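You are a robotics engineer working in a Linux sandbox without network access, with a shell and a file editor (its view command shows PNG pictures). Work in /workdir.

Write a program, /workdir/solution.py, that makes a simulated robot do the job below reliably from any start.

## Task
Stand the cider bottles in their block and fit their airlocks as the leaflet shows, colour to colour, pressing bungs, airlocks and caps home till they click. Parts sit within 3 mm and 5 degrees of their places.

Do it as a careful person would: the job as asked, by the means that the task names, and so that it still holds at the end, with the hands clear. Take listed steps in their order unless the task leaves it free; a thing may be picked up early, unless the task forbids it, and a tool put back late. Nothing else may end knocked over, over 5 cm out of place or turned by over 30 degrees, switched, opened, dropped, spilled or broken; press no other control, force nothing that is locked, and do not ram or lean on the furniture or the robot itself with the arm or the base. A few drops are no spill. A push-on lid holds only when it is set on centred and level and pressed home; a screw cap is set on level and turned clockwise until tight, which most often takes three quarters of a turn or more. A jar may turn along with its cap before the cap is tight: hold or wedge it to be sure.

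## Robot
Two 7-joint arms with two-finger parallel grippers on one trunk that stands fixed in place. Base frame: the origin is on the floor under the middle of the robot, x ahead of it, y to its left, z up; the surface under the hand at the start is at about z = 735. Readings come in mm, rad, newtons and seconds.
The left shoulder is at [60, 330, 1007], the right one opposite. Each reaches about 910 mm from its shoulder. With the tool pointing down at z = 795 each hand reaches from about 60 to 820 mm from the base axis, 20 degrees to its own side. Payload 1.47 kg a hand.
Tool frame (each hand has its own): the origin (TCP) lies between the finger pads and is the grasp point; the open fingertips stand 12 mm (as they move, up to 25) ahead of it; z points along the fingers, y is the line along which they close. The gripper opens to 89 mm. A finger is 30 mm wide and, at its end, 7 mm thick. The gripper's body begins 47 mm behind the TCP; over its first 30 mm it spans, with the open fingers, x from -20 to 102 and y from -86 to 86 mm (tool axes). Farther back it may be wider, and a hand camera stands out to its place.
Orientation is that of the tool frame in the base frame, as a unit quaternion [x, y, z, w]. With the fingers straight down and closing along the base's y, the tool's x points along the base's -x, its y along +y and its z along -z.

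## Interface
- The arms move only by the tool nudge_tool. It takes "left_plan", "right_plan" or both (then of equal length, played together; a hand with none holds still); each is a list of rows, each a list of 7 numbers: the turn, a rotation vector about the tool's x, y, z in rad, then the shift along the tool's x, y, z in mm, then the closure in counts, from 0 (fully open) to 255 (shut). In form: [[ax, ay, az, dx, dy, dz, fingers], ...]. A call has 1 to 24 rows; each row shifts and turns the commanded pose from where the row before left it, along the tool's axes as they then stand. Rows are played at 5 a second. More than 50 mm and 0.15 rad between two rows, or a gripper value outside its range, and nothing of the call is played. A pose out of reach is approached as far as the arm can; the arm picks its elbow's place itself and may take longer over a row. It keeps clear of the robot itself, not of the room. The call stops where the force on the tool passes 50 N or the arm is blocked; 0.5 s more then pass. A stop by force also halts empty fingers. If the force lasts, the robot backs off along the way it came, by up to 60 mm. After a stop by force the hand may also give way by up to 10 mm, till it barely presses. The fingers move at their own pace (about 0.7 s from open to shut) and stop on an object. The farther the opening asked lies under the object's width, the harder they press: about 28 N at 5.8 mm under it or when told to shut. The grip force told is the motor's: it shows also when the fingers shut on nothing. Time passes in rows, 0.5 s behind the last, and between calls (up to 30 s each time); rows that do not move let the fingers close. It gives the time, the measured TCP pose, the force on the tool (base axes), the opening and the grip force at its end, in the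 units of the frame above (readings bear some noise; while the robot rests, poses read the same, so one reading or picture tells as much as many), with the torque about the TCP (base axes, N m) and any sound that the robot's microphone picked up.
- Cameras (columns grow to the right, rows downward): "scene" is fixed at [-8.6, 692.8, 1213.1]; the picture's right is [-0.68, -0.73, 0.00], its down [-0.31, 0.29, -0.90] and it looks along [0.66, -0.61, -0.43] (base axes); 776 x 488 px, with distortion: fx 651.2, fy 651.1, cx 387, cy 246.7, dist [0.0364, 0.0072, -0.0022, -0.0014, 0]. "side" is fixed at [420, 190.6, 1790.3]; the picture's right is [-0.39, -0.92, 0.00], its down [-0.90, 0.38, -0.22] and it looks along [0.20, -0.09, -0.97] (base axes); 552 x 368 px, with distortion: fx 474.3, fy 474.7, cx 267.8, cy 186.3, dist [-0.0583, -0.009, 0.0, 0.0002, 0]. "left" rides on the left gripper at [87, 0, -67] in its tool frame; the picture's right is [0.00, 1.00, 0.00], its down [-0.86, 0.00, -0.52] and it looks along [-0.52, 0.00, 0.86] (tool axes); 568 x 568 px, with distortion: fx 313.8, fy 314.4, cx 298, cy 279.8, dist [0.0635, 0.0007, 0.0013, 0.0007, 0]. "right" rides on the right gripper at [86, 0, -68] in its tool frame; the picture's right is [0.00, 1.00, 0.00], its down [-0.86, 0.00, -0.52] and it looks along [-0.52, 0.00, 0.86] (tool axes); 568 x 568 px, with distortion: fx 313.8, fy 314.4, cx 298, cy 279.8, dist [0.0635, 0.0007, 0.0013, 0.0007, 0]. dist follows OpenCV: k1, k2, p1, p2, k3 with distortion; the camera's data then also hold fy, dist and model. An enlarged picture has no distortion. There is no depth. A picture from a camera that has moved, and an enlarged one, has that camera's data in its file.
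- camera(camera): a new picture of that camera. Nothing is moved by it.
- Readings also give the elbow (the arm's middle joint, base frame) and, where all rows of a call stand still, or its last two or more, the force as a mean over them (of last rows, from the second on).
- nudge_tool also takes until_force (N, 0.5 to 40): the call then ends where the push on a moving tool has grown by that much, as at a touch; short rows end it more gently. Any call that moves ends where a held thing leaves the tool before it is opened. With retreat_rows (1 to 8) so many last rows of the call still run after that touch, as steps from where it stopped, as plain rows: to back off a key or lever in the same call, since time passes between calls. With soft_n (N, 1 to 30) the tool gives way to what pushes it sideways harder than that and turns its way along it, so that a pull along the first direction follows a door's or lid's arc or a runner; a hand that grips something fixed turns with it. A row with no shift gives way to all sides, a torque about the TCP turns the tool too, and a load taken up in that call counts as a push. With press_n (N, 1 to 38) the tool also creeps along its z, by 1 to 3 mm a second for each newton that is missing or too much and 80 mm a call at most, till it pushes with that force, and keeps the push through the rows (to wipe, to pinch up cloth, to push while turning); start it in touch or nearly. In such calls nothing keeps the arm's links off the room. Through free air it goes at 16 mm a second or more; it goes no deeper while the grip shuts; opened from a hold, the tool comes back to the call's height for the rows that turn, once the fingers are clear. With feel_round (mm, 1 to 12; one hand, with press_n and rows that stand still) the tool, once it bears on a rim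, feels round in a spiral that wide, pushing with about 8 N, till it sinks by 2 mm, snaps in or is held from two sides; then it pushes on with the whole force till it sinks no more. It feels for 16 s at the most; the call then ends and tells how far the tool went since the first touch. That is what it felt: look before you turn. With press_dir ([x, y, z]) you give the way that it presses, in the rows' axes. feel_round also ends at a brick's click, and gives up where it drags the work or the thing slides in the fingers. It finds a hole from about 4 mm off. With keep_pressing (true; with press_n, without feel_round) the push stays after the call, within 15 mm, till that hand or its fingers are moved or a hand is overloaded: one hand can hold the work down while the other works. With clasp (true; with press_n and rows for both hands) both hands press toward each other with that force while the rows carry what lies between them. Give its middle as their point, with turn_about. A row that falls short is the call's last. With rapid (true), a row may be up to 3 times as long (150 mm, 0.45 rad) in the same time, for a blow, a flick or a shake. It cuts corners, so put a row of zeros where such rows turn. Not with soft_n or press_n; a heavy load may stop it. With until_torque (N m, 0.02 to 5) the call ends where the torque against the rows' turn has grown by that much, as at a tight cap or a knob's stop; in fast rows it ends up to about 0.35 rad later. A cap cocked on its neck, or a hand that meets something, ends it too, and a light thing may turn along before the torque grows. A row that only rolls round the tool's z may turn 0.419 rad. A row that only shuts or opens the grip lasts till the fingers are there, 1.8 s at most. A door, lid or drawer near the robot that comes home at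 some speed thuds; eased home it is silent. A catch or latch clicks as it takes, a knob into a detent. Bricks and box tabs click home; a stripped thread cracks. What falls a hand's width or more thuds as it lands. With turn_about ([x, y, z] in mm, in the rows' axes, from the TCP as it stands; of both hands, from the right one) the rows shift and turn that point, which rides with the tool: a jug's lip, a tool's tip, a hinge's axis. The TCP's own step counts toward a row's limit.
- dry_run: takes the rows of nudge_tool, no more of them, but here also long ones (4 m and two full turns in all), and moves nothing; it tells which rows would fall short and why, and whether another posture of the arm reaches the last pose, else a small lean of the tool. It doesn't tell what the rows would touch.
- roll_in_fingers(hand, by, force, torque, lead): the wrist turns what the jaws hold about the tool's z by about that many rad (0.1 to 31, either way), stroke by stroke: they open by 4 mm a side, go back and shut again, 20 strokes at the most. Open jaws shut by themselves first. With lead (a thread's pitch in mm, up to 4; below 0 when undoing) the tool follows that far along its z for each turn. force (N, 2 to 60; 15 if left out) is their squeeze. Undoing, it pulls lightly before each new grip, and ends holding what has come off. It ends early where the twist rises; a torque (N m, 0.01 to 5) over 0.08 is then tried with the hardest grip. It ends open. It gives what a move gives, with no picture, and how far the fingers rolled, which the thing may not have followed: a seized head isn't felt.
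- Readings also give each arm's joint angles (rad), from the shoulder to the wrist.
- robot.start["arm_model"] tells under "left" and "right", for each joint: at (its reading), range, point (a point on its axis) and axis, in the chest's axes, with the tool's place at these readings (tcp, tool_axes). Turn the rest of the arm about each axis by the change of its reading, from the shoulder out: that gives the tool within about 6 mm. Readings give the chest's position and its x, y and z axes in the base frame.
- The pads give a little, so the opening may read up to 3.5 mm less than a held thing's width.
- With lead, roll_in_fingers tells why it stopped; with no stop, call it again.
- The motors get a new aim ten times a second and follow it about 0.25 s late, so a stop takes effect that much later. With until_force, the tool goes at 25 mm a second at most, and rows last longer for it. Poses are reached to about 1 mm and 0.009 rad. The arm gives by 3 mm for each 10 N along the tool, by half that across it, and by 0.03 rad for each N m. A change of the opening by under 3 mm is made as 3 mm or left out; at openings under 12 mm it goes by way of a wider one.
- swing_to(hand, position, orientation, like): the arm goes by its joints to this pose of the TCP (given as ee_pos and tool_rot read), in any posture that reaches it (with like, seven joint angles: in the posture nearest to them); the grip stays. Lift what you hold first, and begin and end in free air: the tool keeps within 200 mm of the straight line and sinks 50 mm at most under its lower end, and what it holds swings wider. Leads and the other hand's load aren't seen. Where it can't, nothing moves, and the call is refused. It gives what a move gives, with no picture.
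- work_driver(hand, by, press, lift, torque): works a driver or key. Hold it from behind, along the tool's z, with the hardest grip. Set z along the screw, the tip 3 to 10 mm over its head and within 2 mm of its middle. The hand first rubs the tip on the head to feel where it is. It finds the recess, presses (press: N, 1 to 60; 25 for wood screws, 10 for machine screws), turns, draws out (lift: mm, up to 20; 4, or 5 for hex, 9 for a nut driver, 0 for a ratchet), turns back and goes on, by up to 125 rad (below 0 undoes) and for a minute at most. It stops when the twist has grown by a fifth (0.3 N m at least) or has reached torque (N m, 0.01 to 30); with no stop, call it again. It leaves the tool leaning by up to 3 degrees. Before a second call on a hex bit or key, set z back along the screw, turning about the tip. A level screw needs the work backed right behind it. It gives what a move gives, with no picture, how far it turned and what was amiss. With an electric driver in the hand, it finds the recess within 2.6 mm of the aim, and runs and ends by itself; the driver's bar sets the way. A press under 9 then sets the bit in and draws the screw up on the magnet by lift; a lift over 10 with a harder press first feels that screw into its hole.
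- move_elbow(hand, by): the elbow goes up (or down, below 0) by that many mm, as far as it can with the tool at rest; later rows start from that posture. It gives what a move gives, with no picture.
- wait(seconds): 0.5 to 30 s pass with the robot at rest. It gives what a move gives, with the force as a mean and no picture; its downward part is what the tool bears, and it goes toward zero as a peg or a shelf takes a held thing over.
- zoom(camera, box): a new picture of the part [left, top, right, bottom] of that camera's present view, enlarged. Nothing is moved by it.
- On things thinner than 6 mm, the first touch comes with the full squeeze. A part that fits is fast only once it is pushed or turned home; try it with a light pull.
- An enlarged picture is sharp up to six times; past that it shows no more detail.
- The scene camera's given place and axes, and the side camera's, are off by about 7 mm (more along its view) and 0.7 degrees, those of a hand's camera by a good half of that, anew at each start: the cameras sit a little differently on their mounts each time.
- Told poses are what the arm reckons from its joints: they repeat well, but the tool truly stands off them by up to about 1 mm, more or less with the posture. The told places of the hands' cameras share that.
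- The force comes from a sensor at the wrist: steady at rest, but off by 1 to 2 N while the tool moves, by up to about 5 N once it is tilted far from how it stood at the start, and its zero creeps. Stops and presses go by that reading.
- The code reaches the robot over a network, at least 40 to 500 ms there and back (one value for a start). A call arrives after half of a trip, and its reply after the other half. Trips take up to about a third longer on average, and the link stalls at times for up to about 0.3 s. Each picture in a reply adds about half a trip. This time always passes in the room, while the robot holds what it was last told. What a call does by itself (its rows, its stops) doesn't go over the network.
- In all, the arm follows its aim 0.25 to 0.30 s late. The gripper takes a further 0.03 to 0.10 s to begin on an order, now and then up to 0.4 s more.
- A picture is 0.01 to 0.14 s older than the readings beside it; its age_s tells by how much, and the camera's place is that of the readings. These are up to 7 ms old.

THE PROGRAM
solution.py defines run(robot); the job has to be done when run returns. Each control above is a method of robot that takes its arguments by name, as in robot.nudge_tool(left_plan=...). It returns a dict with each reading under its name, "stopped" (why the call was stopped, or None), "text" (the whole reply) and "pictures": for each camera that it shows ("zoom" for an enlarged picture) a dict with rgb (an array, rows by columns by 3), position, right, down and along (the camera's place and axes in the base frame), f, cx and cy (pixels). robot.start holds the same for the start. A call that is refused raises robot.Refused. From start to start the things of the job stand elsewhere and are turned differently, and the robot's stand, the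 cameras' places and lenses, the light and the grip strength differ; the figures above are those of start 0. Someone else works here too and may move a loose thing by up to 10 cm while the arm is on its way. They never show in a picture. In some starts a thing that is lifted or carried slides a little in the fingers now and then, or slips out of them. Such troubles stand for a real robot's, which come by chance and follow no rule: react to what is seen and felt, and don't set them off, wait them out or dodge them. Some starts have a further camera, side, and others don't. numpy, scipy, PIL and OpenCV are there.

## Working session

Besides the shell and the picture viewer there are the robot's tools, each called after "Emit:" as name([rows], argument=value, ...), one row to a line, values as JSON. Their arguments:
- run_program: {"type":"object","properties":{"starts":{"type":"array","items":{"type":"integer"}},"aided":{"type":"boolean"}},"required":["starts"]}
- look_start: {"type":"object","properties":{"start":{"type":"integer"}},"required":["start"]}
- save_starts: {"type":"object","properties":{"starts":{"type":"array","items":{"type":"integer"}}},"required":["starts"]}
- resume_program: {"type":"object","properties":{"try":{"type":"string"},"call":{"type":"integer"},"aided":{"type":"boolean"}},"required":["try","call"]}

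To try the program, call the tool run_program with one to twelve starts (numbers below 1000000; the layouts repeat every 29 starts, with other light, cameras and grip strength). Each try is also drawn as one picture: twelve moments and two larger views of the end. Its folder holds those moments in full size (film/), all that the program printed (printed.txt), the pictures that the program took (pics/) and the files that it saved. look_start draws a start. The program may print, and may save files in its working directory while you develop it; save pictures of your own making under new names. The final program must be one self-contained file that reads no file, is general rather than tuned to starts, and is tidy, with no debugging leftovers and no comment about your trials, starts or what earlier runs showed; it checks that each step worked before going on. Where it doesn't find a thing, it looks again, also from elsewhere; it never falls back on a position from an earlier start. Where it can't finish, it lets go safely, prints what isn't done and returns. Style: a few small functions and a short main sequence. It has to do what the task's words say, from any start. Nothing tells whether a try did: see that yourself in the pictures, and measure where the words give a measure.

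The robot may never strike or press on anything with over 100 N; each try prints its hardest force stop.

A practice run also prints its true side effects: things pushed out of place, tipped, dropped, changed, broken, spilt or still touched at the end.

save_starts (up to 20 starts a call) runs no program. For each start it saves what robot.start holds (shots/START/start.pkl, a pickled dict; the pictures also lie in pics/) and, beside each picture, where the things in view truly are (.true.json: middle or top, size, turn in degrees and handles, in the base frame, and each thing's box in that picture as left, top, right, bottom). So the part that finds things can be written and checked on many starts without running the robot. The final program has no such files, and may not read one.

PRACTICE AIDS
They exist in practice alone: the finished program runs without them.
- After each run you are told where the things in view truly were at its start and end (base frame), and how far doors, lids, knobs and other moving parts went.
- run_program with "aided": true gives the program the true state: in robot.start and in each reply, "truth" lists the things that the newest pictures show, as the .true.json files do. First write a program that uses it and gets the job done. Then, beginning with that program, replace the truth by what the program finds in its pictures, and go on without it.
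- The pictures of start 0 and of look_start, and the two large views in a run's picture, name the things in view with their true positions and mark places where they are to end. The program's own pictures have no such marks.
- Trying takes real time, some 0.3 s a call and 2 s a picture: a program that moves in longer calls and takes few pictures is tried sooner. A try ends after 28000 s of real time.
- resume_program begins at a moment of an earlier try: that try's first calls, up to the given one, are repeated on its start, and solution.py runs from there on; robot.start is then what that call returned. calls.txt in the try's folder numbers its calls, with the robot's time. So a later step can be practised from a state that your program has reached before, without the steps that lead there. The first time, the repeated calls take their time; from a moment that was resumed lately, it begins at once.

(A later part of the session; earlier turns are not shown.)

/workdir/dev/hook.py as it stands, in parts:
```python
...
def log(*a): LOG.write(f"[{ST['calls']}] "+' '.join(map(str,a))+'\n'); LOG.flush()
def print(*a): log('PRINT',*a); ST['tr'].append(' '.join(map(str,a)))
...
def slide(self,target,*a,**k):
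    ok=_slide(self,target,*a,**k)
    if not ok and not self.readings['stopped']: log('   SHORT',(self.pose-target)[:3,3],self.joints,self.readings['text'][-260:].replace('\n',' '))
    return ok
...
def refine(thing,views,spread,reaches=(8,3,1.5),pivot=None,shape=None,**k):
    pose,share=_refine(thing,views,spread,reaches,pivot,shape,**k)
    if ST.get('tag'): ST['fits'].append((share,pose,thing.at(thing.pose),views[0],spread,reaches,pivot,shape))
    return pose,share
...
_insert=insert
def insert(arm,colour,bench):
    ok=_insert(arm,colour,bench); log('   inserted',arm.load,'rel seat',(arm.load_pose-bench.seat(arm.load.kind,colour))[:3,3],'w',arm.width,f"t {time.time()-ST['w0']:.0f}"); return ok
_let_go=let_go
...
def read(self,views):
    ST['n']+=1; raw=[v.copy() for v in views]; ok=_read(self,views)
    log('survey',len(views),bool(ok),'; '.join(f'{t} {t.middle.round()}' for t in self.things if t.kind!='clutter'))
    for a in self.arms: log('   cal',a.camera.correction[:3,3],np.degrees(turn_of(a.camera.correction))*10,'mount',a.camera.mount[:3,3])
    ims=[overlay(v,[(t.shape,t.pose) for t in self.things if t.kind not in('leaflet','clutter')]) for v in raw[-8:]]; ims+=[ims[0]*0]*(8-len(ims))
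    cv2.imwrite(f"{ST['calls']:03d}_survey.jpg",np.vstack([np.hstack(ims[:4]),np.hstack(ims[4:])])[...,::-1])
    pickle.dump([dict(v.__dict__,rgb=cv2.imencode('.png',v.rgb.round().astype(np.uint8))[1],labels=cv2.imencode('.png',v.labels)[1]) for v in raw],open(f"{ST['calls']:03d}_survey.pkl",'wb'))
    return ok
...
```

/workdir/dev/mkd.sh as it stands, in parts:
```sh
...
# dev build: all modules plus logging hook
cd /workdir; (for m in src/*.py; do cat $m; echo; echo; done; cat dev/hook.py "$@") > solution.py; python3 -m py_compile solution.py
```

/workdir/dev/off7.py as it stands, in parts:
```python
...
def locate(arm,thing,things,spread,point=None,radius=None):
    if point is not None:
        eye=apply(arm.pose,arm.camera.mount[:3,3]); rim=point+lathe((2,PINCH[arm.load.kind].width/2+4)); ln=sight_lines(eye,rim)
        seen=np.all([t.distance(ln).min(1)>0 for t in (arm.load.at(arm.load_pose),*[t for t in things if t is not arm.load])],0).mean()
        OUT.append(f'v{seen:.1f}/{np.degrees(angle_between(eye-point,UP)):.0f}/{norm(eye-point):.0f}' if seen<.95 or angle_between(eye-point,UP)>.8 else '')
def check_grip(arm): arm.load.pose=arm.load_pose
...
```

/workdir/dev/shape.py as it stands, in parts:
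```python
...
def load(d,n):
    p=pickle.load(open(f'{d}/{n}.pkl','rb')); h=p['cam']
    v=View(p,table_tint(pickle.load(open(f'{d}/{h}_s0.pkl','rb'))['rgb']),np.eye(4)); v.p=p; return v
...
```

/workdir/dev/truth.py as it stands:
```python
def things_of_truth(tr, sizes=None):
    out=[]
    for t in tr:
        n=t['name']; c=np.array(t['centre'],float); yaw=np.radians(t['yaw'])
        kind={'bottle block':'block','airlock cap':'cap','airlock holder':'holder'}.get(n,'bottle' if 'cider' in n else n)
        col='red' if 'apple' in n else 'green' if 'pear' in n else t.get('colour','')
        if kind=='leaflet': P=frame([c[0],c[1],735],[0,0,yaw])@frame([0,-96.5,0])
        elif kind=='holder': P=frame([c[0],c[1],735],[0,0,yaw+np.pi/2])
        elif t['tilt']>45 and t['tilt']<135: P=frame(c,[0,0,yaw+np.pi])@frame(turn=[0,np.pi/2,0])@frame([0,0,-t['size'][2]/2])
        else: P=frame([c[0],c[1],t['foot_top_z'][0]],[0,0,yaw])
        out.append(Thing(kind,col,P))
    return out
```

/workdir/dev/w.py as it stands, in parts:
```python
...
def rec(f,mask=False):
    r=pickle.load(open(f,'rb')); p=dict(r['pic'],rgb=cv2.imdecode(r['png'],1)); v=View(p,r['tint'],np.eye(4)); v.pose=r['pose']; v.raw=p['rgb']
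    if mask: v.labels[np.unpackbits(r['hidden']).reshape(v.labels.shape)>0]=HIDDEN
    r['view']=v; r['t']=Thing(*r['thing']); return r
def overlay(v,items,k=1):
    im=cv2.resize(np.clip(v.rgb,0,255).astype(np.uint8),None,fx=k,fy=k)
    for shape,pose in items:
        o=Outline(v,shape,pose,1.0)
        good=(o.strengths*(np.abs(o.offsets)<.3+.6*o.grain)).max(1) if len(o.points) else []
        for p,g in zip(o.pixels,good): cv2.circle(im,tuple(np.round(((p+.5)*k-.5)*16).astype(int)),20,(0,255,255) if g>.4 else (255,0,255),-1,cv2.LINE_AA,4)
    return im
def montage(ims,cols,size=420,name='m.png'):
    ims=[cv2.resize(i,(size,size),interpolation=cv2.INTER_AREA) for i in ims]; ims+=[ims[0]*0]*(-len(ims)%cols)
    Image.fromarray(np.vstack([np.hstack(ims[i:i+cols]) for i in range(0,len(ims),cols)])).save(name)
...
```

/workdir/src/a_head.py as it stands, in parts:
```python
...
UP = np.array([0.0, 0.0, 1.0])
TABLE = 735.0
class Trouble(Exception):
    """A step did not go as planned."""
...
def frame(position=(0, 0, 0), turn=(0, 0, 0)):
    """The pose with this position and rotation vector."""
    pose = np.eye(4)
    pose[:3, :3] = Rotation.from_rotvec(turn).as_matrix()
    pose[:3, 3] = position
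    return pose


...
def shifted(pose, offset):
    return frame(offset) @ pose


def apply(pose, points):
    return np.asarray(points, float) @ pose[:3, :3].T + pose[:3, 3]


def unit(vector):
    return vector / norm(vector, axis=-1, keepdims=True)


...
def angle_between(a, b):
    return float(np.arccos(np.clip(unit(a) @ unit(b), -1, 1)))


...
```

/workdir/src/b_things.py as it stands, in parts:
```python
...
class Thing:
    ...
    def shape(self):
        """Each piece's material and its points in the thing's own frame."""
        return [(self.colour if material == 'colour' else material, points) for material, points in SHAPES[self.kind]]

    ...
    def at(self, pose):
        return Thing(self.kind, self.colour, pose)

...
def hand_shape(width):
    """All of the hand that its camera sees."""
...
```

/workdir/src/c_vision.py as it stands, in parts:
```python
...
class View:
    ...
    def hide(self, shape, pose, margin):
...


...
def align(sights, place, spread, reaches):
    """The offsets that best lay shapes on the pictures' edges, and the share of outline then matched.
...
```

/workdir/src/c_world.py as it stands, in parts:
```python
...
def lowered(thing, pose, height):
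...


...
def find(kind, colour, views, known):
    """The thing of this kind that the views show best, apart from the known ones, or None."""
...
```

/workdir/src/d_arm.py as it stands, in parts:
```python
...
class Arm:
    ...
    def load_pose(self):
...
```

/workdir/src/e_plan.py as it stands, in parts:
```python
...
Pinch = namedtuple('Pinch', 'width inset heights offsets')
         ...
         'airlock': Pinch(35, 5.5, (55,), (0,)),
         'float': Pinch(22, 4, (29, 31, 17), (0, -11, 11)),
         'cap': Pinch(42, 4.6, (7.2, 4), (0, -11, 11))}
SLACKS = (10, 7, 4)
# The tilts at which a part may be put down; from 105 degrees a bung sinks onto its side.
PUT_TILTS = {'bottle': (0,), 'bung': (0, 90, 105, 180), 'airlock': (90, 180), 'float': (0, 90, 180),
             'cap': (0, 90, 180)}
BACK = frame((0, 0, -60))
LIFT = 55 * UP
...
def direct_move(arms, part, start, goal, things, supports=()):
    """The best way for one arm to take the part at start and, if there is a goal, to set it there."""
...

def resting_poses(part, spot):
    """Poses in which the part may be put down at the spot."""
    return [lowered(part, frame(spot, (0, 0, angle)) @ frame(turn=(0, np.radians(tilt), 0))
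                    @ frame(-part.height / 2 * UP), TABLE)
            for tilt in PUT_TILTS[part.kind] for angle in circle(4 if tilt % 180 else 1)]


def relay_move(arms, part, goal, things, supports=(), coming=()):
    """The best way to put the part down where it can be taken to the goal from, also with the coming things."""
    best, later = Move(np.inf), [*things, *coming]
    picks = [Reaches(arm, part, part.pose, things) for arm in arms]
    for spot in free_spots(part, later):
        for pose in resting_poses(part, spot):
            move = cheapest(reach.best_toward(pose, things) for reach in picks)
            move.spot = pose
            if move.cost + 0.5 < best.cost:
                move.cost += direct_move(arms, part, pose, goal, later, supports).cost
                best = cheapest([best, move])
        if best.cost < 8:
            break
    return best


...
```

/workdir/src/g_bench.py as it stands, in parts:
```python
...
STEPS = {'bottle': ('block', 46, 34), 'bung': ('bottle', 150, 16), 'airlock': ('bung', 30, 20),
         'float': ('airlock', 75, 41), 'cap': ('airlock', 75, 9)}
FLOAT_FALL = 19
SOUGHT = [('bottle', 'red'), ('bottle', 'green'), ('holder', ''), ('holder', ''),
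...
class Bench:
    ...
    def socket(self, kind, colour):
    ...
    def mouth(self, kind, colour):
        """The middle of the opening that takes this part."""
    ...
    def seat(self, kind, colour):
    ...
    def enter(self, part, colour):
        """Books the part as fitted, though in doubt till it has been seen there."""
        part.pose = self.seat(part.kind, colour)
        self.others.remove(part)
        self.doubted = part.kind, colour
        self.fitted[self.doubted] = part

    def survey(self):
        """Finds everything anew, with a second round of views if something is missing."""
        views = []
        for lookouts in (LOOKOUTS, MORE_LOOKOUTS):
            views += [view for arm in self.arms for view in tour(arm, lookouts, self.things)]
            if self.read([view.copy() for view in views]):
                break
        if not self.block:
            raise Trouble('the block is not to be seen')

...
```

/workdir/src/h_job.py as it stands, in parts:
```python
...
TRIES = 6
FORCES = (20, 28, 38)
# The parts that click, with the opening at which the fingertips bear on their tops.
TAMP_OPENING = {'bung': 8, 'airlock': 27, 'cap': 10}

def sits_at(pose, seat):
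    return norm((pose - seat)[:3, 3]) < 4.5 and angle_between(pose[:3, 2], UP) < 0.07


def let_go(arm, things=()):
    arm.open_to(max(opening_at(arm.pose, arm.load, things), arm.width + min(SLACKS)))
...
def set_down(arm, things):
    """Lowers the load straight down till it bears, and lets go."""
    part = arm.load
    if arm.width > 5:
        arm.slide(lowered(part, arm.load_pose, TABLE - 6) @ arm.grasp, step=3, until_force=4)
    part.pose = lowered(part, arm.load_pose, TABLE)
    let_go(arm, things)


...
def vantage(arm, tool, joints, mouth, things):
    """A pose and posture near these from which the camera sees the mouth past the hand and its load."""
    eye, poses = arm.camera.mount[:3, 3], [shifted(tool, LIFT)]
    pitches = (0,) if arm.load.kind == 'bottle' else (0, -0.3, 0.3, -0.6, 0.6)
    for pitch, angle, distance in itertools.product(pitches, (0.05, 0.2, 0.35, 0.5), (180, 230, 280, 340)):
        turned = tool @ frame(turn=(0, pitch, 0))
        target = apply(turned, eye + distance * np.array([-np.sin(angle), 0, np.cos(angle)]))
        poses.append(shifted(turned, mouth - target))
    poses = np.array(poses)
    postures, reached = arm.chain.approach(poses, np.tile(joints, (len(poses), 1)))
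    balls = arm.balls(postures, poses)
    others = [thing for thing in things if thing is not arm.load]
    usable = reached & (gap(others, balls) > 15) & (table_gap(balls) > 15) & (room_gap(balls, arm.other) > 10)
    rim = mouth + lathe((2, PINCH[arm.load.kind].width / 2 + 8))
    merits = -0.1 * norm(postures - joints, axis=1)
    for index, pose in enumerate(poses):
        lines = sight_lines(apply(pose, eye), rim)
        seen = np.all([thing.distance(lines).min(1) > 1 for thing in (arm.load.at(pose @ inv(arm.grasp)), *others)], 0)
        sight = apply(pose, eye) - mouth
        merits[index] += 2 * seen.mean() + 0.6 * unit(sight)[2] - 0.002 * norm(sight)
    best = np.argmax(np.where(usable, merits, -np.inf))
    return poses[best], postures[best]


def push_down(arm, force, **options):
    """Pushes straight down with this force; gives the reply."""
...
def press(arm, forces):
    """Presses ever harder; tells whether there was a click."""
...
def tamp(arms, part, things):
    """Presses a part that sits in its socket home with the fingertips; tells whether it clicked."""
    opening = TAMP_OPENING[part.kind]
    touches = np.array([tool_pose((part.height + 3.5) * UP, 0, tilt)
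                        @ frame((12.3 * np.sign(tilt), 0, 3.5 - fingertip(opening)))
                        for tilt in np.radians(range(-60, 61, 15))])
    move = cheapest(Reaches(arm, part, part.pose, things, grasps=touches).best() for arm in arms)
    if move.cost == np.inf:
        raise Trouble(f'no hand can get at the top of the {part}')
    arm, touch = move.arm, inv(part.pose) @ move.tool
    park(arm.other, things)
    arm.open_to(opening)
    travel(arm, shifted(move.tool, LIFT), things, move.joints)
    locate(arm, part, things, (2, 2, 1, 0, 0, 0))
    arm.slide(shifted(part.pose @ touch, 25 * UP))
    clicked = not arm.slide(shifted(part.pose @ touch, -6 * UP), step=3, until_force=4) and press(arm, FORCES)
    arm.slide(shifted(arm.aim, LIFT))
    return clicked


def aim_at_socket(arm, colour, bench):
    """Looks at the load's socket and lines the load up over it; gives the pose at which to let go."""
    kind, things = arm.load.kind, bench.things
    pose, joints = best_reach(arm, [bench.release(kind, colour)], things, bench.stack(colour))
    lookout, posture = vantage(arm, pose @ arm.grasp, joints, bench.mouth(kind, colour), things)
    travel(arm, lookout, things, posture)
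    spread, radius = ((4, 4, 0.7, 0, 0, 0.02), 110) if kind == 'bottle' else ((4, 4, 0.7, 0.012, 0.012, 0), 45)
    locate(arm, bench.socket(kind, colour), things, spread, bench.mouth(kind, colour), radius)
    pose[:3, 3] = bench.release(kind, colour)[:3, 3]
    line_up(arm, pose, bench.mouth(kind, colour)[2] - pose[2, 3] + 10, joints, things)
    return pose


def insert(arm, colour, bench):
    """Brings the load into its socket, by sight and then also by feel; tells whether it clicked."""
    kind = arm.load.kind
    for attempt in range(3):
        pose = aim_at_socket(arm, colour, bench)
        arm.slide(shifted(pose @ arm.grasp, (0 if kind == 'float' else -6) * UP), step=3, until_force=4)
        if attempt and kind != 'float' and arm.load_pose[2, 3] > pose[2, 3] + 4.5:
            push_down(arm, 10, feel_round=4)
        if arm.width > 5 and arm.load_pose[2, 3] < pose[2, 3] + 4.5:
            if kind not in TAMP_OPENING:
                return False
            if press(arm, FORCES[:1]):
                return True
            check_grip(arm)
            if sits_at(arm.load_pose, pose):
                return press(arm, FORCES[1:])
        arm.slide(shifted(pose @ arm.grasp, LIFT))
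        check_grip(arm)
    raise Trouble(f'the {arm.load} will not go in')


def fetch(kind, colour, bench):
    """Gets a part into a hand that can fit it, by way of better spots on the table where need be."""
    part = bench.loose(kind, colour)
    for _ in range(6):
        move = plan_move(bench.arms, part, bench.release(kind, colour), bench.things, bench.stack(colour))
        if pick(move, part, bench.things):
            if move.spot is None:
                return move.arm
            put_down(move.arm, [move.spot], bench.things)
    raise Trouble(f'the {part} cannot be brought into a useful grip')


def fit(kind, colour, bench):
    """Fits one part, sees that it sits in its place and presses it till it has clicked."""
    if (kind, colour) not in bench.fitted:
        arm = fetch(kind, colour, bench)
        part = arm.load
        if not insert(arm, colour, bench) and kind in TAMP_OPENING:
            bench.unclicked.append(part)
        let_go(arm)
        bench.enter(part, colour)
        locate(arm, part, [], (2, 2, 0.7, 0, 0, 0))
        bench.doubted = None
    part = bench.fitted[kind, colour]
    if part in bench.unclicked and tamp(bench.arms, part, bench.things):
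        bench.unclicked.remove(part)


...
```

View /workdir/m.png

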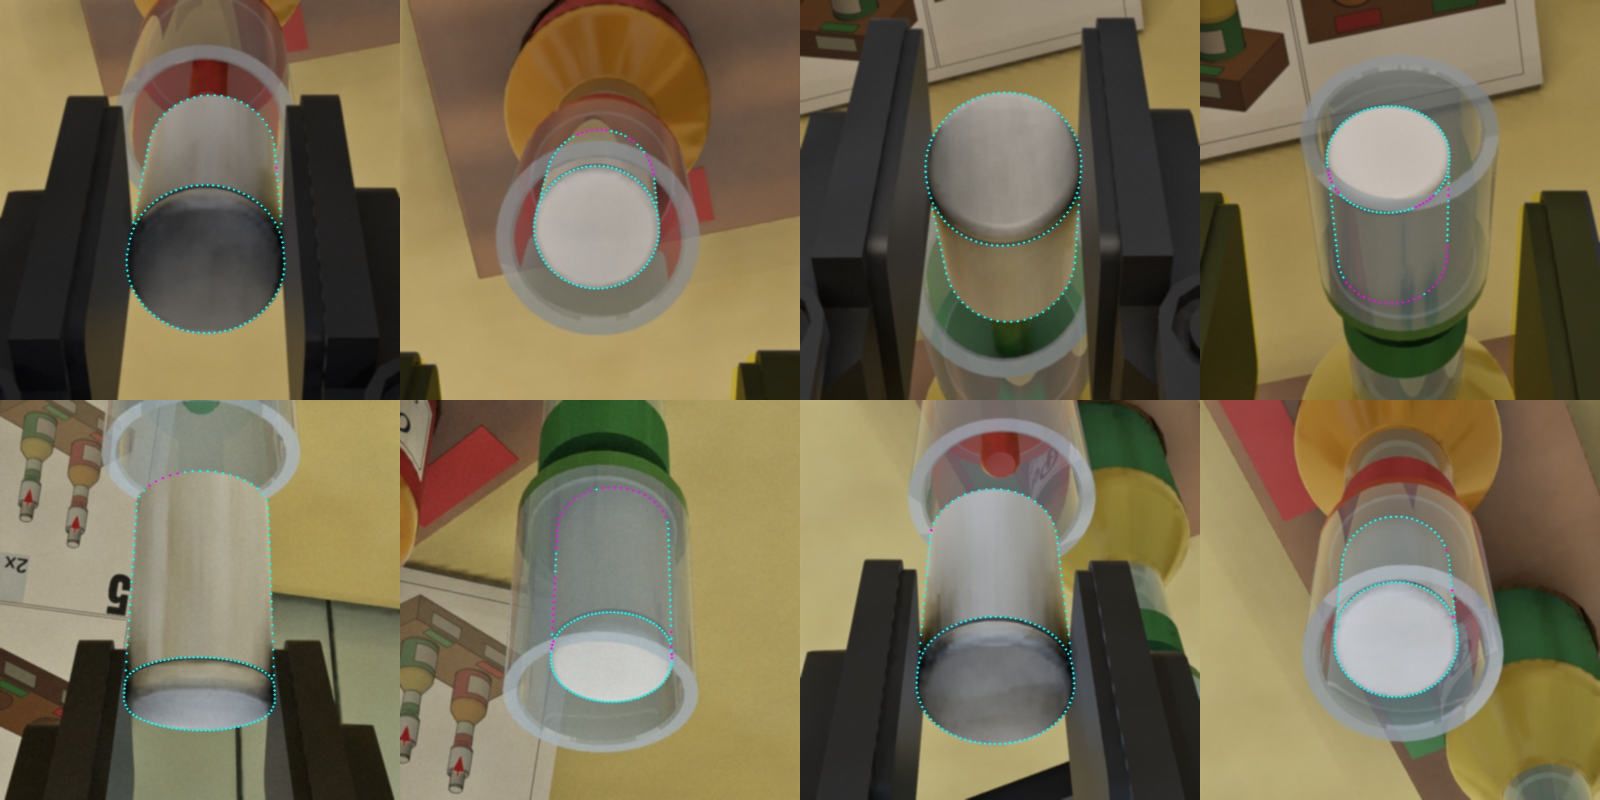

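```bash
cd /workdir && cat > dev/z2.py <<'E'
exec(open('/workdir/dev/w.py').read())
def rel(r,fl):
    v=r['view']; a=Thing('airlock','red',shifted(frame(fl.pose[:3,3]),-34*UP))
    def place(o):
        return [shifted(a.pose,o[:3]),shifted(frame(fl.pose[:3,3]),o[:3]+[o[3],o[4],0])]
    o,sh=align([(v,a.shape[3:6]),(v,fl.shape[1:2])],place,(3,3,2,2,2),(6,3,1.5,1))
    return o[3:],sh,[(a.shape[3:6],place(o)[0]),(fl.shape[1:2],place(o)[1])]
ims=[]
for d in sorted(glob.glob('/workdir/runs/'+sys.argv[1]+'*')):
    fs=sorted(glob.glob(d+'/*_float.pkl'))
    for i,f in enumerate(fs):
        if '_loc_' not in f: continue
        r=rec(f)
        if r['result'][2,3]<900: continue
        o,sh,items=rel(r,r['t'].at(r['result'])); ims.append(overlay(r['view'],items))
        g=rec(fs[i-1]); T=r['tool'][:3,:3]; y=unit(T[:,1]*[1,1,0]); x=np.cross(y,UP)
        tr=r['truth']; P=lambda n:np.array(min([t for t in tr if t['name']==n],key=lambda t:norm(t['centre']-r['result'][:3,3]))['centre'])
        # aim in the grip picture
        v=g['view']; v.hide(hand_shape(g['width']),g['tool'],3); v.hide(g['t'].shape,g['result'],3)
        a=Thing('airlock','red',shifted(frame(r['t'].pose[:3,3]),-34*UP))
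        pose,s2=refine(a,[v],(2,2,.7,0,0,0),(4,2,1),shape=a.shape[3:6]); aim=(a.pose-pose)[:3,3]
        print(f[14:],'off %.1f'%norm(o),'x %.1f y %.1f'%(o@x[:2],o@y[:2]),o.round(1),(P('float')-P('airlock'))[:2],'sh%.2f'%sh,'tilt %.0f'%np.degrees(np.arccos(-T[2,2])),'aim x %.1f y %.1f s%.2f'%(aim@x,aim@y,s2))
montage(ims[-12:],4,330)
E
OMP_NUM_THREADS=1 python3 dev/z2.py 01[578]
```

```text
015_start0/347_loc_float.pkl off 1.1 x 1.0 y 0.6 [0.8 0.8] [1. 0.] sh0.66 tilt 14 aim x 0.4 y 0.3 s0.73
015_start0/373_loc_float.pkl off 1.5 x -1.4 y 0.5 [-0.2  1.5] [0. 2.] sh0.71 tilt 16 aim x -0.6 y -0.3 s0.77
015_start14/206_loc_float.pkl off 2.3 x 2.2 y 0.6 [-2.  -1.2] [-2. -1.] sh0.75 tilt 1 aim x 0.8 y 0.1 s0.73
015_start14/231_loc_float.pkl off 0.2 x 0.1 y 0.2 [ 0.  -0.2] [1. 0.] sh0.78 tilt 13 aim x -0.0 y -0.0 s0.77
015_start3/210_loc_float.pkl off 1.0 x -1.0 y 0.1 [-1.   0.4] [-1.  1.] sh0.81 tilt 1 aim x 0.6 y 0.3 s0.86
015_start3/235_loc_float.pkl off 1.2 x -0.6 y 1.1 [ 0.9 -0.9] [ 1. -1.] sh0.81 tilt 18 aim x -0.1 y 0.2 s0.77
015_start5/205_loc_float.pkl off 0.9 x 0.8 y -0.4 [-0.9 -0. ] [-1.  0.] sh0.69 tilt 6 aim x 0.2 y -0.2 s0.74
015_start5/226_loc_float.pkl off 2.0 x -1.0 y -1.7 [-0.5  1.9] [0. 2.] sh0.62 tilt 6 aim x 0.3 y -0.3 s0.66
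017_start14/209_loc_float.pkl off 0.7 x 0.7 y 0.2 [ 0.5 -0.5] [ 1. -1.] sh0.77 tilt 0 aim x 0.9 y -0.0 s0.74
017_start14/266_loc_float.pkl off 0.8 x -0.2 y -0.7 [0.5 0.5] [1. 0.] sh0.79 tilt 74 aim x -0.3 y 0.4 s0.73
018_start1/243_loc_float.pkl off 0.4 x 0.2 y -0.4 [-0.1  0.4] [0. 1.] sh0.67 tilt 16 aim x -0.1 y -0.2 s0.66
018_start1/272_loc_float.pkl off 2.2 x 0.3 y -2.2 [0.3 2.2] [0. 2.] sh0.63 tilt 74 aim x -0.1 y 0.3 s0.72
018_start10/270_loc_float.pkl off 1.0 x -0.2 y -1.0 [-0.3  0.9] [0. 1.] sh0.79 tilt 16 aim x 0.2 y 0.2 s0.77
018_start10/312_loc_float.pkl off 0.3 x -0.0 y 0.3 [ 0.3 -0. ] [0. 0.] sh0.66 tilt 1 aim x 0.4 y 0.3 s0.70
018_start11/233_loc_float.pkl off 0.4 x 0.1 y -0.4 [ 0.4 -0.1] [0. 0.] sh0.70 tilt 28 aim x 0.7 y -0.2 s0.66
018_start11/255_loc_float.pkl off 0.3 x 0.2 y 0.2 [-0.  -0.3] [0. 0.] sh0.70 tilt 16 aim x 0.0 y -0.2 s0.68
018_start4/210_loc_float.pkl off 1.5 x 1.0 y -1.1 [-0.3  1.5] [0. 1.] sh0.79 tilt 1 aim x -0.0 y -0.5 s0.80
018_start4/233_loc_float.pkl off 1.2 x 0.8 y 0.9 [1.  0.7] [1. 1.] sh0.72 tilt 28 aim x 1.4 y 0.5 s0.74
018_start6/229_loc_float.pkl off 0.8 x 0.6 y 0.5 [-0.7 -0.4] [-1.  0.] sh0.78 tilt 16 aim x -0.2 y 0.2 s0.75
018_start6/271_loc_float.pkl off 2.2 x -1.0 y 1.9 [-1.5  1.6] [-2.  2.] sh0.68 tilt 28 aim x 0.4 y -0.1 s0.72
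018_start7/281_loc_float.pkl off 0.6 x -0.4 y -0.4 [0.5 0.3] [1. 0.] sh0.76 tilt 16 aim x 0.3 y -0.2 s0.73
018_start7/307_loc_float.pkl off 0.1 x 0.0 y 0.1 [-0.1 -0.1] [-1.  0.] sh0.64 tilt 0 aim x 0.4 y -0.1 s0.62
018_start8/255_loc_float.pkl off 1.1 x 1.1 y -0.0 [-1.  -0.5] [-2.  0.] sh0.83 tilt 30 aim x 0.2 y -0.2 s0.72
018_start8/300_loc_float.pkl off 0.9 x 0.6 y -0.6 [-0.2  0.8] [-1.  1.] sh0.71 tilt 15 aim x 0.3 y 0.0 s0.71
```

```bash
cd /workdir && cat > dev/z3.py <<'E'
import pickle,glob,sys,numpy as np,os
for d in sorted(glob.glob('runs/'+sys.argv[1]+'*')):
    rows={}
    for f in sorted(glob.glob(d+'/*_[lg]*_*.pkl')):
        t=pickle.load(open(f,'rb'))['truth']
        for a in [x for x in t if x['name']=='airlock' and x['centre'][2]>920]:
            for c in [x for x in t if x['name']=='float']:
                e=np.subtract(c['centre'],a['centre'])
                if np.hypot(*e[:2])<6 and abs(e[2]-14)<2: rows.setdefault((round(a['centre'][0]/40),round(a['centre'][1]/40)),[]).append(f"{os.path.basename(f)[:3]}:{e[0]:.0f},{e[1]:.0f}")
    for k,v in rows.items():
        v=[x for i,x in enumerate(v) if i==0 or x[4:]!=v[i-1][4:]]
        print(d[5:],' '.join(v))
E
python3 dev/z3.py 01[578]; grep -n "let_go.*cap" runs/018_start1/log.txt runs/015_start14/log.txt runs/017_start14/log.txt | cut -c1-100
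```

```text
015_start0 347:1,0
015_start0 373:0,2
015_start14 206:-2,-1 264:-3,0
015_start14 231:1,0 264:0,0 298:0,-1
015_start3 210:-1,1
015_start3 235:1,-1
015_start5 205:-1,0 266:-2,0 281:0,2
015_start5 226:0,2
017_start14 209:1,-1
017_start14 266:1,0 420:2,0
018_start1 243:0,1
018_start1 272:0,2 470:0,3
018_start10 270:0,1
018_start10 312:0,0
018_start11 233:0,0
018_start11 255:0,0 303:-1,0
018_start4 210:0,1
018_start4 233:1,1 293:-1,1
018_start6 229:-1,0 327:0,-1
018_start6 271:-2,2
018_start7 281:1,0
018_start7 307:-1,0 333:0,0 415:-1,1
018_start8 255:-2,0 325:-1,0
018_start8 300:-1,1
runs/018_start1/log.txt:123:[302]    let_go red cap at [724.  210.3 956.1] tilt 1.7
runs/018_start1/log.txt:146:[366]    let_go green cap at [460.2  -6.8 755.8] tilt 89.9
runs/018_start1/log.txt:177:[467]    let_go green cap at [719.3  98.4 956.7] tilt 0.5
runs/015_start14/log.txt:107:[261]    let_go red cap at [644.1  94.3 954.1] tilt 2.5
runs/015_start14/log.txt:123:[295]    let_go green cap at [638.9 -15.5 956.8] tilt 0.8
runs/017_start14/log.txt:117:[293]    let_go red cap at [460.3  -6.8 765.6] tilt 90.2
runs/017_start14/log.txt:135:[354]    let_go red cap at [459.6  -6.5 756.5] tilt 89.9
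runs/017_start14/log.txt:146:[378]    let_go red cap at [640.7  96.3 954.3] tilt 1.6
runs/017_start14/log.txt:164:[417]    let_go green cap at [643.1 -15.4 954.4] tilt 3.8
```

```bash
cd /workdir && python3 - <<'E'
import cv2,numpy as np
fs=['018_start10/190_loc_bung','018_start2/130_grip_bung','018_start2/126_grip_bung','018_start8/165_loc_airlock']
ims=[cv2.resize(cv2.imread(f'runs/{f}.jpg'),(380,380)) for f in fs]
cv2.imwrite('m.png',np.hstack(ims))
E
grep -h "P[0-9][0-9] \|press_n" runs/018_start*/log.txt | sed -e 's/  */ /g' | awk '{print $4, ($0~/snap/)?"snap":"-"}' | sort | uniq -c; grep -h "tamp" runs/018*/log.txt | head; for s in 1 4 6 7 8 10 11; do grep -h "  loc\|  grip" runs/018_start$s/log.txt; done | awk '{k=$2" "(($3=="red"||$3=="green")?$4:$3); for(i=1;i<=NF;i++) if($i~/^sh/) v=substr($i,3)+0; if(v>0.2) a[k]=a[k]" "v} END{for(k in a) print k":"a[k]}' | python3 -c "
import sys
for l in sys.stdin:
    k,v=l.split(':'); v=sorted(map(float,v.split())); print(k,len(v),v[:4],v[len(v)//2])"
```

```text
      2 10, -
     13 20} -
     30 20} snap
     12 28} snap
loc bung 59 [0.59, 0.6, 0.61, 0.63] 0.77
loc bottle 57 [0.4, 0.41, 0.41, 0.41] 0.54
loc block 14 [0.53, 0.54, 0.55, 0.59] 0.66
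grip float 34 [0.72, 0.74, 0.74, 0.77] 0.82
grip bottle 28 [0.45, 0.46, 0.47, 0.47] 0.51
grip cap 49 [0.63, 0.65, 0.68, 0.68] 0.81
loc airlock 79 [0.4, 0.42, 0.43, 0.45] 0.57
grip bung 42 [0.47, 0.48, 0.57, 0.57] 0.69
loc cap 67 [0.49, 0.53, 0.59, 0.61] 0.8
loc float 51 [0.51, 0.54, 0.55, 0.59] 0.79
grip airlock 37 [0.46, 0.49, 0.52, 0.53] 0.59
```

View /workdir/m.png

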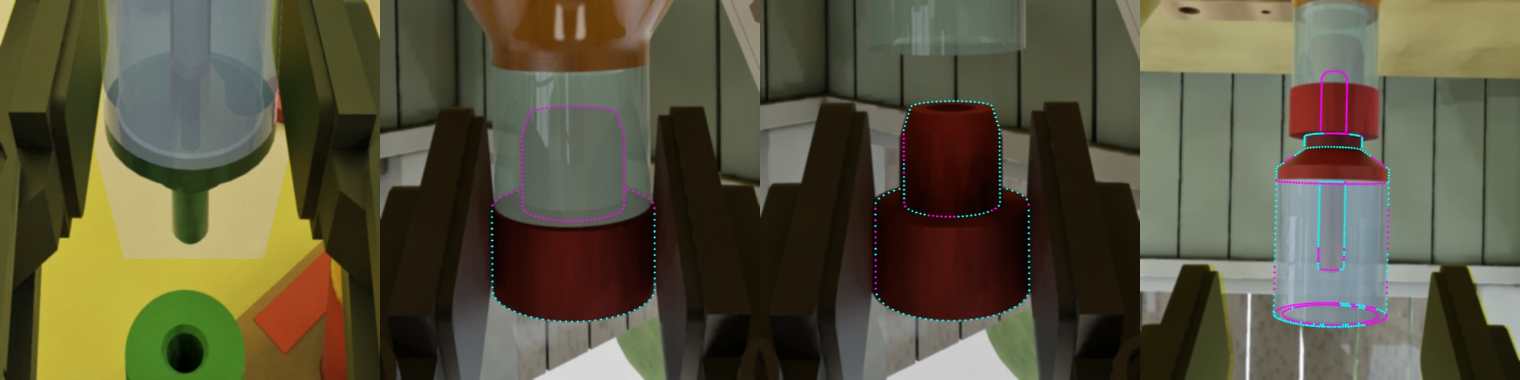

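```bash
cd /workdir && python3 - <<'E'
import re
def sub(f,a,b):
    s=open(f).read(); assert s.count(a)==1,(f,a,s.count(a)); open(f,'w').write(s.replace(a,b))
sub('src/e_plan.py',"""# The tilts at which a part may be put down; from 105 degrees a bung sinks onto its side.
PUT_TILTS = {'bottle': (0,), 'bung': (0, 90, 105, 180), 'airlock': (90, 180), 'float': (0, 90, 180),
             'cap': (0, 90, 180)}
""","""# The tilts at which a part may be put down, each with the tilt to which it then sinks.
PUT_TILTS = {'bottle': {0: 0}, 'bung': {0: 0, 90: 90, 105: 90, 180: 180}, 'airlock': {90: 90, 180: 180},
             'float': {0: 0, 90: 90, 180: 180}, 'cap': {0: 0, 45: 0, 60: 0, 180: 180}}
""")
sub('src/e_plan.py',"Pinch(22, 4, (29, 31, 17), (0, -11, 11))","Pinch(22, 4, (33, 28, 17), (0, -11, 11))")
sub('src/e_plan.py','''def resting_poses(part, spot):
    """Poses in which the part may be put down at the spot."""''','''def put_poses(part, spot):
    """Poses in which the part may be put down at the spot."""''')
sub('src/e_plan.py','''def relay_move(''','''def at_rest(part, pose):
    """The pose in which the part ends when it is let go on the table in this one."""
    tilts, tilt = PUT_TILTS[part.kind], np.degrees(angle_between(pose[:3, 2], UP))
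    fall = np.radians(tilt - tilts[min(tilts, key=lambda put: abs(put - tilt))])
    pivot = min(apply(pose, part.points), key=lambda point: point[2])
    return lowered(part, frame(pivot, fall * unit(np.cross(pose[:3, 2], UP) + 1e-9)) @ frame(-pivot) @ pose, TABLE)


def relay_move(''')
sub('src/e_plan.py',"for pose in resting_poses(part, spot):","for pose in put_poses(part, spot):")
sub('src/e_plan.py',"direct_move(arms, part, pose, goal, later, supports).cost","direct_move(arms, part, at_rest(part, pose), goal, later, supports).cost")
sub('src/h_job.py',"resting_poses(","put_poses(")
sub('src/h_job.py',"part.pose = lowered(part, arm.load_pose, TABLE)\n    let_go(arm, things)","part.pose = at_rest(part, arm.load_pose)\n    let_go(arm, things)")
sub('src/g_bench.py',"FLOAT_FALL = 19","FLOAT_FALL = 15")
sub('src/h_job.py','''def sits_at(pose, seat):
    return norm((pose - seat)[:3, 3]) < 4.5 and angle_between(pose[:3, 2], UP) < 0.07


''','')
sub('src/h_job.py','''        sight = apply(pose, eye) - mouth
        merits[index] += 2 * seen.mean() + 0.6 * unit(sight)[2] - 0.002 * norm(sight)
''','''        sight = mouth - apply(pose, eye)
        merits[index] += 2 * seen.mean() * (unit(sight) @ pose[:3, 2] > 0.6) - 0.6 * unit(sight)[2] - 0.002 * norm(sight)
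''')
s=open('src/h_job.py').read()
a=s.index('def insert('); b=s.index('def fetch(')
s=s[:a]+'''def is_seen_at(arm, seat):
    """Whether a look at the load shows it upright at its seat."""
    with suppress(Trouble):
        check_grip(arm)
        return norm((arm.load_pose - seat)[:3, 3]) < 4.5 and angle_between(arm.load_pose[:3, 2], UP) < 0.07
    return False


def is_stuck(arm, free_force):
    """Draws the load up a little; if the bottle's weight comes along, sets it back and says so."""
    start = arm.pose
    arm.slide(shifted(arm.aim, 15 * UP), step=3)
    stuck = arm.read('force')[2] < free_force - 1.2
    if stuck:
        arm.slide(start, step=3, until_force=8)
    return stuck


def insert(arm, colour, bench):
    """Brings the load into its socket, by sight and then also by feel; tells whether it clicked."""
    kind = arm.load.kind
    for attempt in range(3):
        pose = aim_at_socket(arm, colour, bench)
        free_force = arm.read('force')[2]
        arm.slide(shifted(pose @ arm.grasp, (0 if kind == 'float' else -6) * UP), step=3, until_force=4)
        if attempt and kind != 'float' and arm.load_pose[2, 3] > pose[2, 3] + 4.5:
            push_down(arm, 10, feel_round=4)
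        entered = arm.width > 5 and arm.load_pose[2, 3] < pose[2, 3] + 4.5
        if kind in TAMP_OPENING:
            if entered and press(arm, GENTLE):
                return True
            if entered and is_seen_at(arm, pose) or is_stuck(arm, free_force):
                return press(arm, FIRM)
        elif entered:
            return False
        arm.slide(shifted(pose @ arm.grasp, LIFT))
        check_grip(arm)
    raise Trouble(f'the {arm.load} will not go in')


'''+s[b:]
s=s.replace("FORCES = (20, 28, 38)","GENTLE, FIRM = (8, 11, 14, 17, 20), (24, 28, 33, 38)").replace("press(arm, FORCES)","press(arm, GENTLE + FIRM)")
open('src/h_job.py','w').write(s)
sub('src/h_job.py','''    locate(arm, bench.socket(kind, colour), things, spread, bench.mouth(kind, colour), radius)
''','''    bench.check(arm, STEPS[kind][0], colour, spread, bench.mouth(kind, colour), radius)
''') if False else None
E
grep -n "doubted" src/*.py; sed -n '1,60p' dev/off7.py
```

```text
src/g_bench.py:16:        self.arms, self.block, self.doubted = arms, None, None
src/g_bench.py:53:        self.doubted = part.kind, colour
src/g_bench.py:54:        self.fitted[self.doubted] = part
src/g_bench.py:85:        if self.doubted:
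src/g_bench.py:86:            part = self.fitted[self.doubted]
src/g_bench.py:89:                del self.fitted[self.doubted]
src/g_bench.py:91:            self.doubted = None
src/h_job.py:221:        bench.doubted = None
exec(open('/workdir/dev/w.py').read())
exec(open('/workdir/dev/fake.py').read())
import builtins
MODE=sys.argv[1]
def locate(arm,thing,things,spread,point=None,radius=None):
    if point is not None:
        eye=apply(arm.pose,arm.camera.mount[:3,3]); rim=point+lathe((2,PINCH[arm.load.kind].width/2+4)); ln=sight_lines(eye,rim)
        seen=np.all([t.distance(ln).min(1)>0 for t in (arm.load.at(arm.load_pose),*[t for t in things if t is not arm.load])],0).mean()
        OUT.append(f'v{seen:.1f}/{np.degrees(angle_between(eye-point,UP)):.0f}/{norm(eye-point):.0f}' if seen<.95 or angle_between(eye-point,UP)>.8 else '')
def check_grip(arm): arm.load.pose=arm.load_pose
def is_turned_over(part,view): return False
def press(arm,kind): return True
def survey(self):
    if self.block: return
    T=things_of_truth(L[S]); self.block=[t for t in T if t.kind=='block'][0]; self.others=[t for t in T if t is not self.block]
    rng=np.random.default_rng(S)
    for a in self.arms[::-1]: park(a,[Thing('clutter','',frame((300,0,TABLE)))])
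    for t in self.others:
        if t.kind in STEPS and MODE!='n':
            tilt={'l':{'float':90,'bung':68,'bottle':90,'cap':90},'i':{'float':180,'bung':180,'cap':180,'airlock':180}}[MODE].get(t.kind)
            if tilt is None: continue
            for _ in range(30):
                P=lowered(t,frame(t.middle,(0,0,rng.uniform(0,7)))@frame(turn=(0,np.radians(tilt),0))@frame(-t.height/2*UP),TABLE)
                if min(o.distance(apply(P,t.points)).min() for o in T if o is not t)>1: t.pose=P; break
Bench.survey=survey
_pick=pick
def pick(move,part,things):
    G=move.grasp
    OUT.append(f"|{part.kind[:2]} {move.arm.name[0]}{move.cost:.1f} {np.degrees(np.arctan2(G[2,0],-G[2,2])):.0f}{'R' if move.spot is not None else ''}")
    return _pick(move,part,things)
def print(*a):
    if 'Not done' not in a[0]: OUT.append('!!! '+' '.join(map(str,a)))
TRIES=2
for S in map(int,sys.argv[2:]):
    OUT=[]; t0=time.time(); F=Fake(S); run(F)
    builtins.print(S,' '.join(o for o in OUT if o)[:700],F.calls,f'{time.time()-t0:.0f}s',flush=True)
```

```bash
cd /workdir && python3 - <<'E'
def sub(f,a,b):
    s=open(f).read(); assert s.count(a)==1,(f,a,s.count(a)); open(f,'w').write(s.replace(a,b))
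sub('src/g_bench.py','''        """Books the part as fitted, though in doubt till it has been seen there."""
        part.pose = self.seat(part.kind, colour)
        self.others.remove(part)
        self.doubted = part.kind, colour
        self.fitted[self.doubted] = part
''','''        part.pose = self.seat(part.kind, colour)
        self.others.remove(part)
        self.fitted[part.kind, colour] = part

    def confirm(self, arm, thing, *how):
        """Locates a thing of the assembly; if it is not in its place, the next survey seeks it on the table."""
        self.doubted = thing
        locate(arm, thing, *how)
        self.doubted = None
''')
sub('src/g_bench.py','''        if self.doubted:
            part = self.fitted[self.doubted]
            fallen = find(part.kind, part.colour, views, self.things)
            if fallen:
                del self.fitted[self.doubted]
                self.others.append(fallen)
            self.doubted = None
''','''        for place, part in list(self.fitted.items()):
            fallen = part is self.doubted and find(part.kind, part.colour, views, self.things)
            if fallen:
                del self.fitted[place]
                self.others.append(fallen)
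''')
sub('src/g_bench.py','''                break
        if not self.block:''','''                break
        self.doubted = None
        if not self.block:''')
sub('src/h_job.py',"    locate(arm, bench.socket(kind, colour), things, spread,","    bench.confirm(arm, bench.socket(kind, colour), things, spread,")
sub('src/h_job.py','''        locate(arm, part, [], (2, 2, 0.7, 0, 0, 0))
        bench.doubted = None
''','''        bench.confirm(arm, part, [], (2, 2, 0.7, 0, 0, 0))
''')
sub('src/h_job.py','''    if (kind, colour) not in bench.fitted:
        arm = fetch''','''    if (kind, colour) not in bench.fitted:
        if kind != 'bottle':
            fit(STEPS[kind][0], colour, bench)
        arm = fetch''')
sub('dev/off7.py',"def press(arm,kind): return True","def press(arm,kind): return True\ndef is_stuck(*a): return False")
sub('dev/hook.py',"ok=_insert(arm,colour,bench); log('   inserted',","ok=_insert(arm,colour,bench); log('   inserted',ok,")
E
cat >> dev/hook.py <<'E'
_is_stuck=is_stuck
def is_stuck(arm,f):
    r=_is_stuck(arm,f); log('   stuck?',r,f,arm.read('force')); return r
_line_up=line_up
def line_up(arm,*a):
    _line_up(arm,*a); log('   lined',arm.load,'F',arm.read('force'))
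E
(OMP_NUM_THREADS=1 timeout 560 python3 dev/off7.py n 0 1 2 3 4 5 6 7 8 9 10 11 12 13 14 > /tmp/o1.txt 2>&1 & OMP_NUM_THREADS=1 timeout 560 python3 dev/off7.py n 15 16 17 18 19 20 21 22 23 24 25 26 27 28 > /tmp/o2.txt 2>&1; wait); cat /tmp/o1.txt /tmp/o2.txt | cut -c1-330
```

```text
0 |bo l0.4 0 |bo r1.0 -30 v0.2/32/223 |bu l0.6 0 |bu l0.6 15 |ca l3.9 30R |ai l2.1 75 |ai l2.1 -60 |fl l1.3 15 |fl l1.1 15 |ca l1.0 0 |ca l1.1 15 220 38s
1 |bo l0.5 15 |bo r1.7 30 |bu l0.6 15 |bu l0.8 15 |ai l2.0 -45 |ai r2.2 75 |fl l1.1 15 |fl l1.1 15 |ca l1.8 -30 |ca l1.1 15 185 39s
2 |bo l0.4 0 |bo l0.5 15 v0.8/5/280 |bu l0.5 0 |bu l0.6 15 |ai l1.9 -45 |ai l2.5 -60 |fl l0.5 0 |fl r2.2 15R |fl r2.3 30 |ca l1.5 0R |ca l0.5 0 |ca r2.6 -30R |ca r2.3 30 245 46s
3 |bo l0.5 15 |bo l1.7 30 |bu l6.6 90R |bu l2.6 75 |bu r0.7 -15 |ai r2.2 75 |ai r2.4 -60 v1.0/64/131 |fl r1.0 0 |fl r1.3 15 |ca r0.5 0 |ca r1.3 15 204 40s
4 |bo l0.5 15 |bo r2.7 -45 v0.2/38/199 |bu r0.4 0 |bu r0.4 0 |ai l2.4 -60 |ai r2.4 75 |fl l0.5 0 |fl l1.6 -30 |ca r0.4 0 |ca r0.5 0 194 37s
5 |bo l0.4 0 |bo r2.2 -45 v0.2/38/199 |bu r0.4 0 |bu r0.4 0 |ai l2.5 -75 |ai r2.3 75 |fl r0.7 0 |fl r0.6 0 |ca r0.7 0 |ca r0.5 0 198 37s
6 |bo l0.5 15 |bo l1.1 -30 v0.2/32/223 |bu l0.6 15 |bu l0.5 0 |ai l1.8 -45 v1.0/54/152 |ai r2.5 90 |fl l1.4 15 |fl r0.9 0R |fl r1.5 -30 v1.0/47/149 |ca r1.7 -30 v1.0/50/141 |ca l0.5 0 204 38s
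7 |bo l0.5 15 |bo l0.4 0 |bu l0.6 15 |bu l0.9 15 |ai l2.9 -75 |ai r2.6 90 |fl l1.5 15 |fl l0.5 0 |ca l1.3 15 |ca r0.9 0R |ca r1.5 -30 v1.0/50/141 203 34s
8 |bo l0.5 15 |bo r1.1 -30 v0.2/32/223 |bu l0.6 15 |bu l0.6 0 |ai l2.5 -60 v1.0/64/131 |ai l2.0 75 |fl r2.1 30 |fl l1.8 15R |fl l1.1 15 |ca l1.6 -30 |ca l1.1 -15 215 38s
9 |bo l0.5 15 |bo r0.6 -15 v0.8/18/230 |bu l1.3 -30 |bu r0.6 0 |ai l2.1 -60 |ai r2.2 -60 |fl r0.4 0 |fl r0.6 0 |ca l1.2 -15 |ca l2.2 -30 179 24s
10 |bo l0.4 0 |bo l0.6 15 v0.9/5/340 |bu l0.6 0 |bu l0.7 15 |ai l2.0 -60 |ai l3.5 105 v1.0/51/180 |fl l0.6 0 |fl l0.4 0 |ca l0.4 0 |ca r0.8 0R |ca r0.4 0 208 33s
11 |bo l2.0 -45 v0.2/38/199 |bo r0.4 0 v0.9/11/280 |bu l2.2 -45 |bu r0.7 15 |ai l2.1 -60 |ai r1.9 -45 |fl r1.7 -30 |fl r1.0 15 |ca l1.7 -30 |ca l0.5 0 191 32s
12 |bo l0.4 0 |bo r2.0 -45 v0.2/37/199 |bu r0.4 0 |bu r0.5 0 |ai l2.3 75 |ai r2.4 -75 |fl r1.1 15 |fl r1.7 -30 |ca r0.5 0 |ca r1.1 15 175 32s
13 |bo l0.7 15 |bo l0.5 0 |bu l0.4 0 |bu l0.6 0 |ai l2.3 75 |ai l2.2 -45 |fl r0.6 0 |fl l1.7 -30 |ca l0.5 0 |ca l0.4 0 191 30s
14 |bo l0.4 0 |bo r1.0 -30 v0.2/32/223 |bu l0.5 0 |bu l1.4 -30 |ai l2.2 -45 |ai r2.7 90 |fl l2.4 0 !!! Trouble: the left arm has no clear way. |fl l2.4 0 !!! Trouble: the left arm has no clear way. 134 43s
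15 |ai l3.0 90R |bo l1.0 -30 v0.1/32/223 |bo r2.4 -45R |bo l0.6 15 v0.8/5/280 |bu l0.4 0 |bu l1.1 15 |ai l1.9 -45 |ai l2.5 -60 v1.0/63/132 |fl l1.4 0 |fl l1.5 -30 v1.0/47/149 |ca l0.5 0 |ca l1.6 -30 v1.0/50/141 231 37s
16 |bo r0.4 0 |bo r0.6 0 v0.9/11/280 |bu l1.3 -30 |bu r0.6 15 |ai r3.8 -60 |ai r1.9 -45 |fl l0.6 0 |fl r2.9 45 |ca l2.9 45R |ca l0.5 0 |ca l1.2 15 209 40s
17 |bo l0.6 15 |bo l0.5 15 |bu l0.9 15 |bu l0.7 15 |ai l2.6 -60 |ai l2.0 -60 |fl r4.0 45R |fl r1.6 -30 v1.0/47/149 |fl r1.1 15 |ca l2.1 0R |ca l1.2 15 |ca l0.4 0 226 44s
18 |bo r1.4 -30 v0.2/32/223 |bo r2.1 -45 v0.2/37/199 |bu l0.7 -15 |bu r1.6 15R |bu r2.1 -45 v1.0/48/180 |ai l2.4 75 |ai r3.2 75 |fl l1.1 15 |fl l3.0 45 |ca l1.1 15 |ca l1.6 -30 v1.0/51/142 220 35s
19 |bo l0.5 15 |bo r0.5 0 v0.9/11/280 |bu r0.6 0 |bu r0.4 0 |ai l4.3 90 |ai r2.0 -60 |fl l1.1 15 |fl r1.0 0 |ca r0.6 0 |ca r0.4 0 183 35s
20 |bo l0.6 15 |bo r0.6 15 v0.8/5/280 |bu r0.6 0 |bu r0.5 0 |ai l2.9 75 |ai r2.8 75 |fl r0.5 0 |fl r0.5 0 |ca r0.4 0 |ca r0.6 0 179 38s
21 |bo l0.4 0 |bo r0.5 -15 v0.9/18/230 |bu l0.4 0 |bu l1.1 15 |ai l1.8 -30 |ai r1.9 -45 |fl l1.0 0 |fl l2.0 15 |ca l0.5 0 |ca l1.1 15 198 26s
22 |bo l0.5 15 |bo r0.6 -15 v0.8/18/230 |bu l0.5 0 |bu l0.4 0 |ai l2.9 -60 |ai l1.9 -45 |fl l0.6 0 |fl r1.7 -30 |ca l0.5 0 |ca r1.3 0R |ca r0.5 0 202 29s
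23 |bo l0.6 15 |bo l1.1 -30 v0.2/32/223 |bu l0.7 15 |bu l0.6 0 |ai l2.0 -60 v1.0/64/132 |ai l3.2 -90 v1.0/58/180 |fl l1.6 -30 v1.0/48/149 |fl l0.6 0 |ca l1.6 -30 |ca l0.5 0 190 25s
24 |bo l1.9 -45 v0.2/37/199 |bo r0.5 0 |bu r0.5 0 |bu r0.6 15 |ai l4.6 120R |ai l2.5 75 |ai r3.1 90 |fl r0.6 0 |fl r1.1 -15 |ca l0.4 0 |ca l1.1 15 214 31s
25 |bo r0.6 15 |bo r0.4 0 |bu r2.8 45 |bu r0.6 0 |ai l3.4 90 |ai r2.2 75 |fl r1.4 15 |fl r0.7 0 |ca r1.1 15 |ca r0.6 0 181 27s
26 |bo l0.5 0 v0.0/19/259 |bo r2.8 45R |bo r0.4 0 v0.9/11/280 |bu r2.1 -30 |bu l0.5 15 |ai l3.2 90 |ai l1.9 -45 |fl l1.2 15 |fl l0.8 0 |ca l1.1 15 |ca l0.7 0 208 30s
27 |bo r0.5 15 v0.8/5/280 |bo r0.4 0 v0.9/11/280 |bu l2.7 45 |bu r2.0 -30R |bu r0.5 0 |ai l2.1 -60 |ai l6.4 120R |ai l2.3 -60 |fl l0.5 0 |fl l0.5 0 |ca l1.7 -30 |ca r1.1 15 220 40s
28 |bo r0.5 15 |bo r0.5 15 |bu l2.3 0 |bu r0.6 -15 |ai l1.9 -45 |ai l2.1 -60 v1.0/64/132 |fl l1.1 15 |fl r1.3 15 |ca r1.2 15 |ca r1.7 -30 182 32s
```

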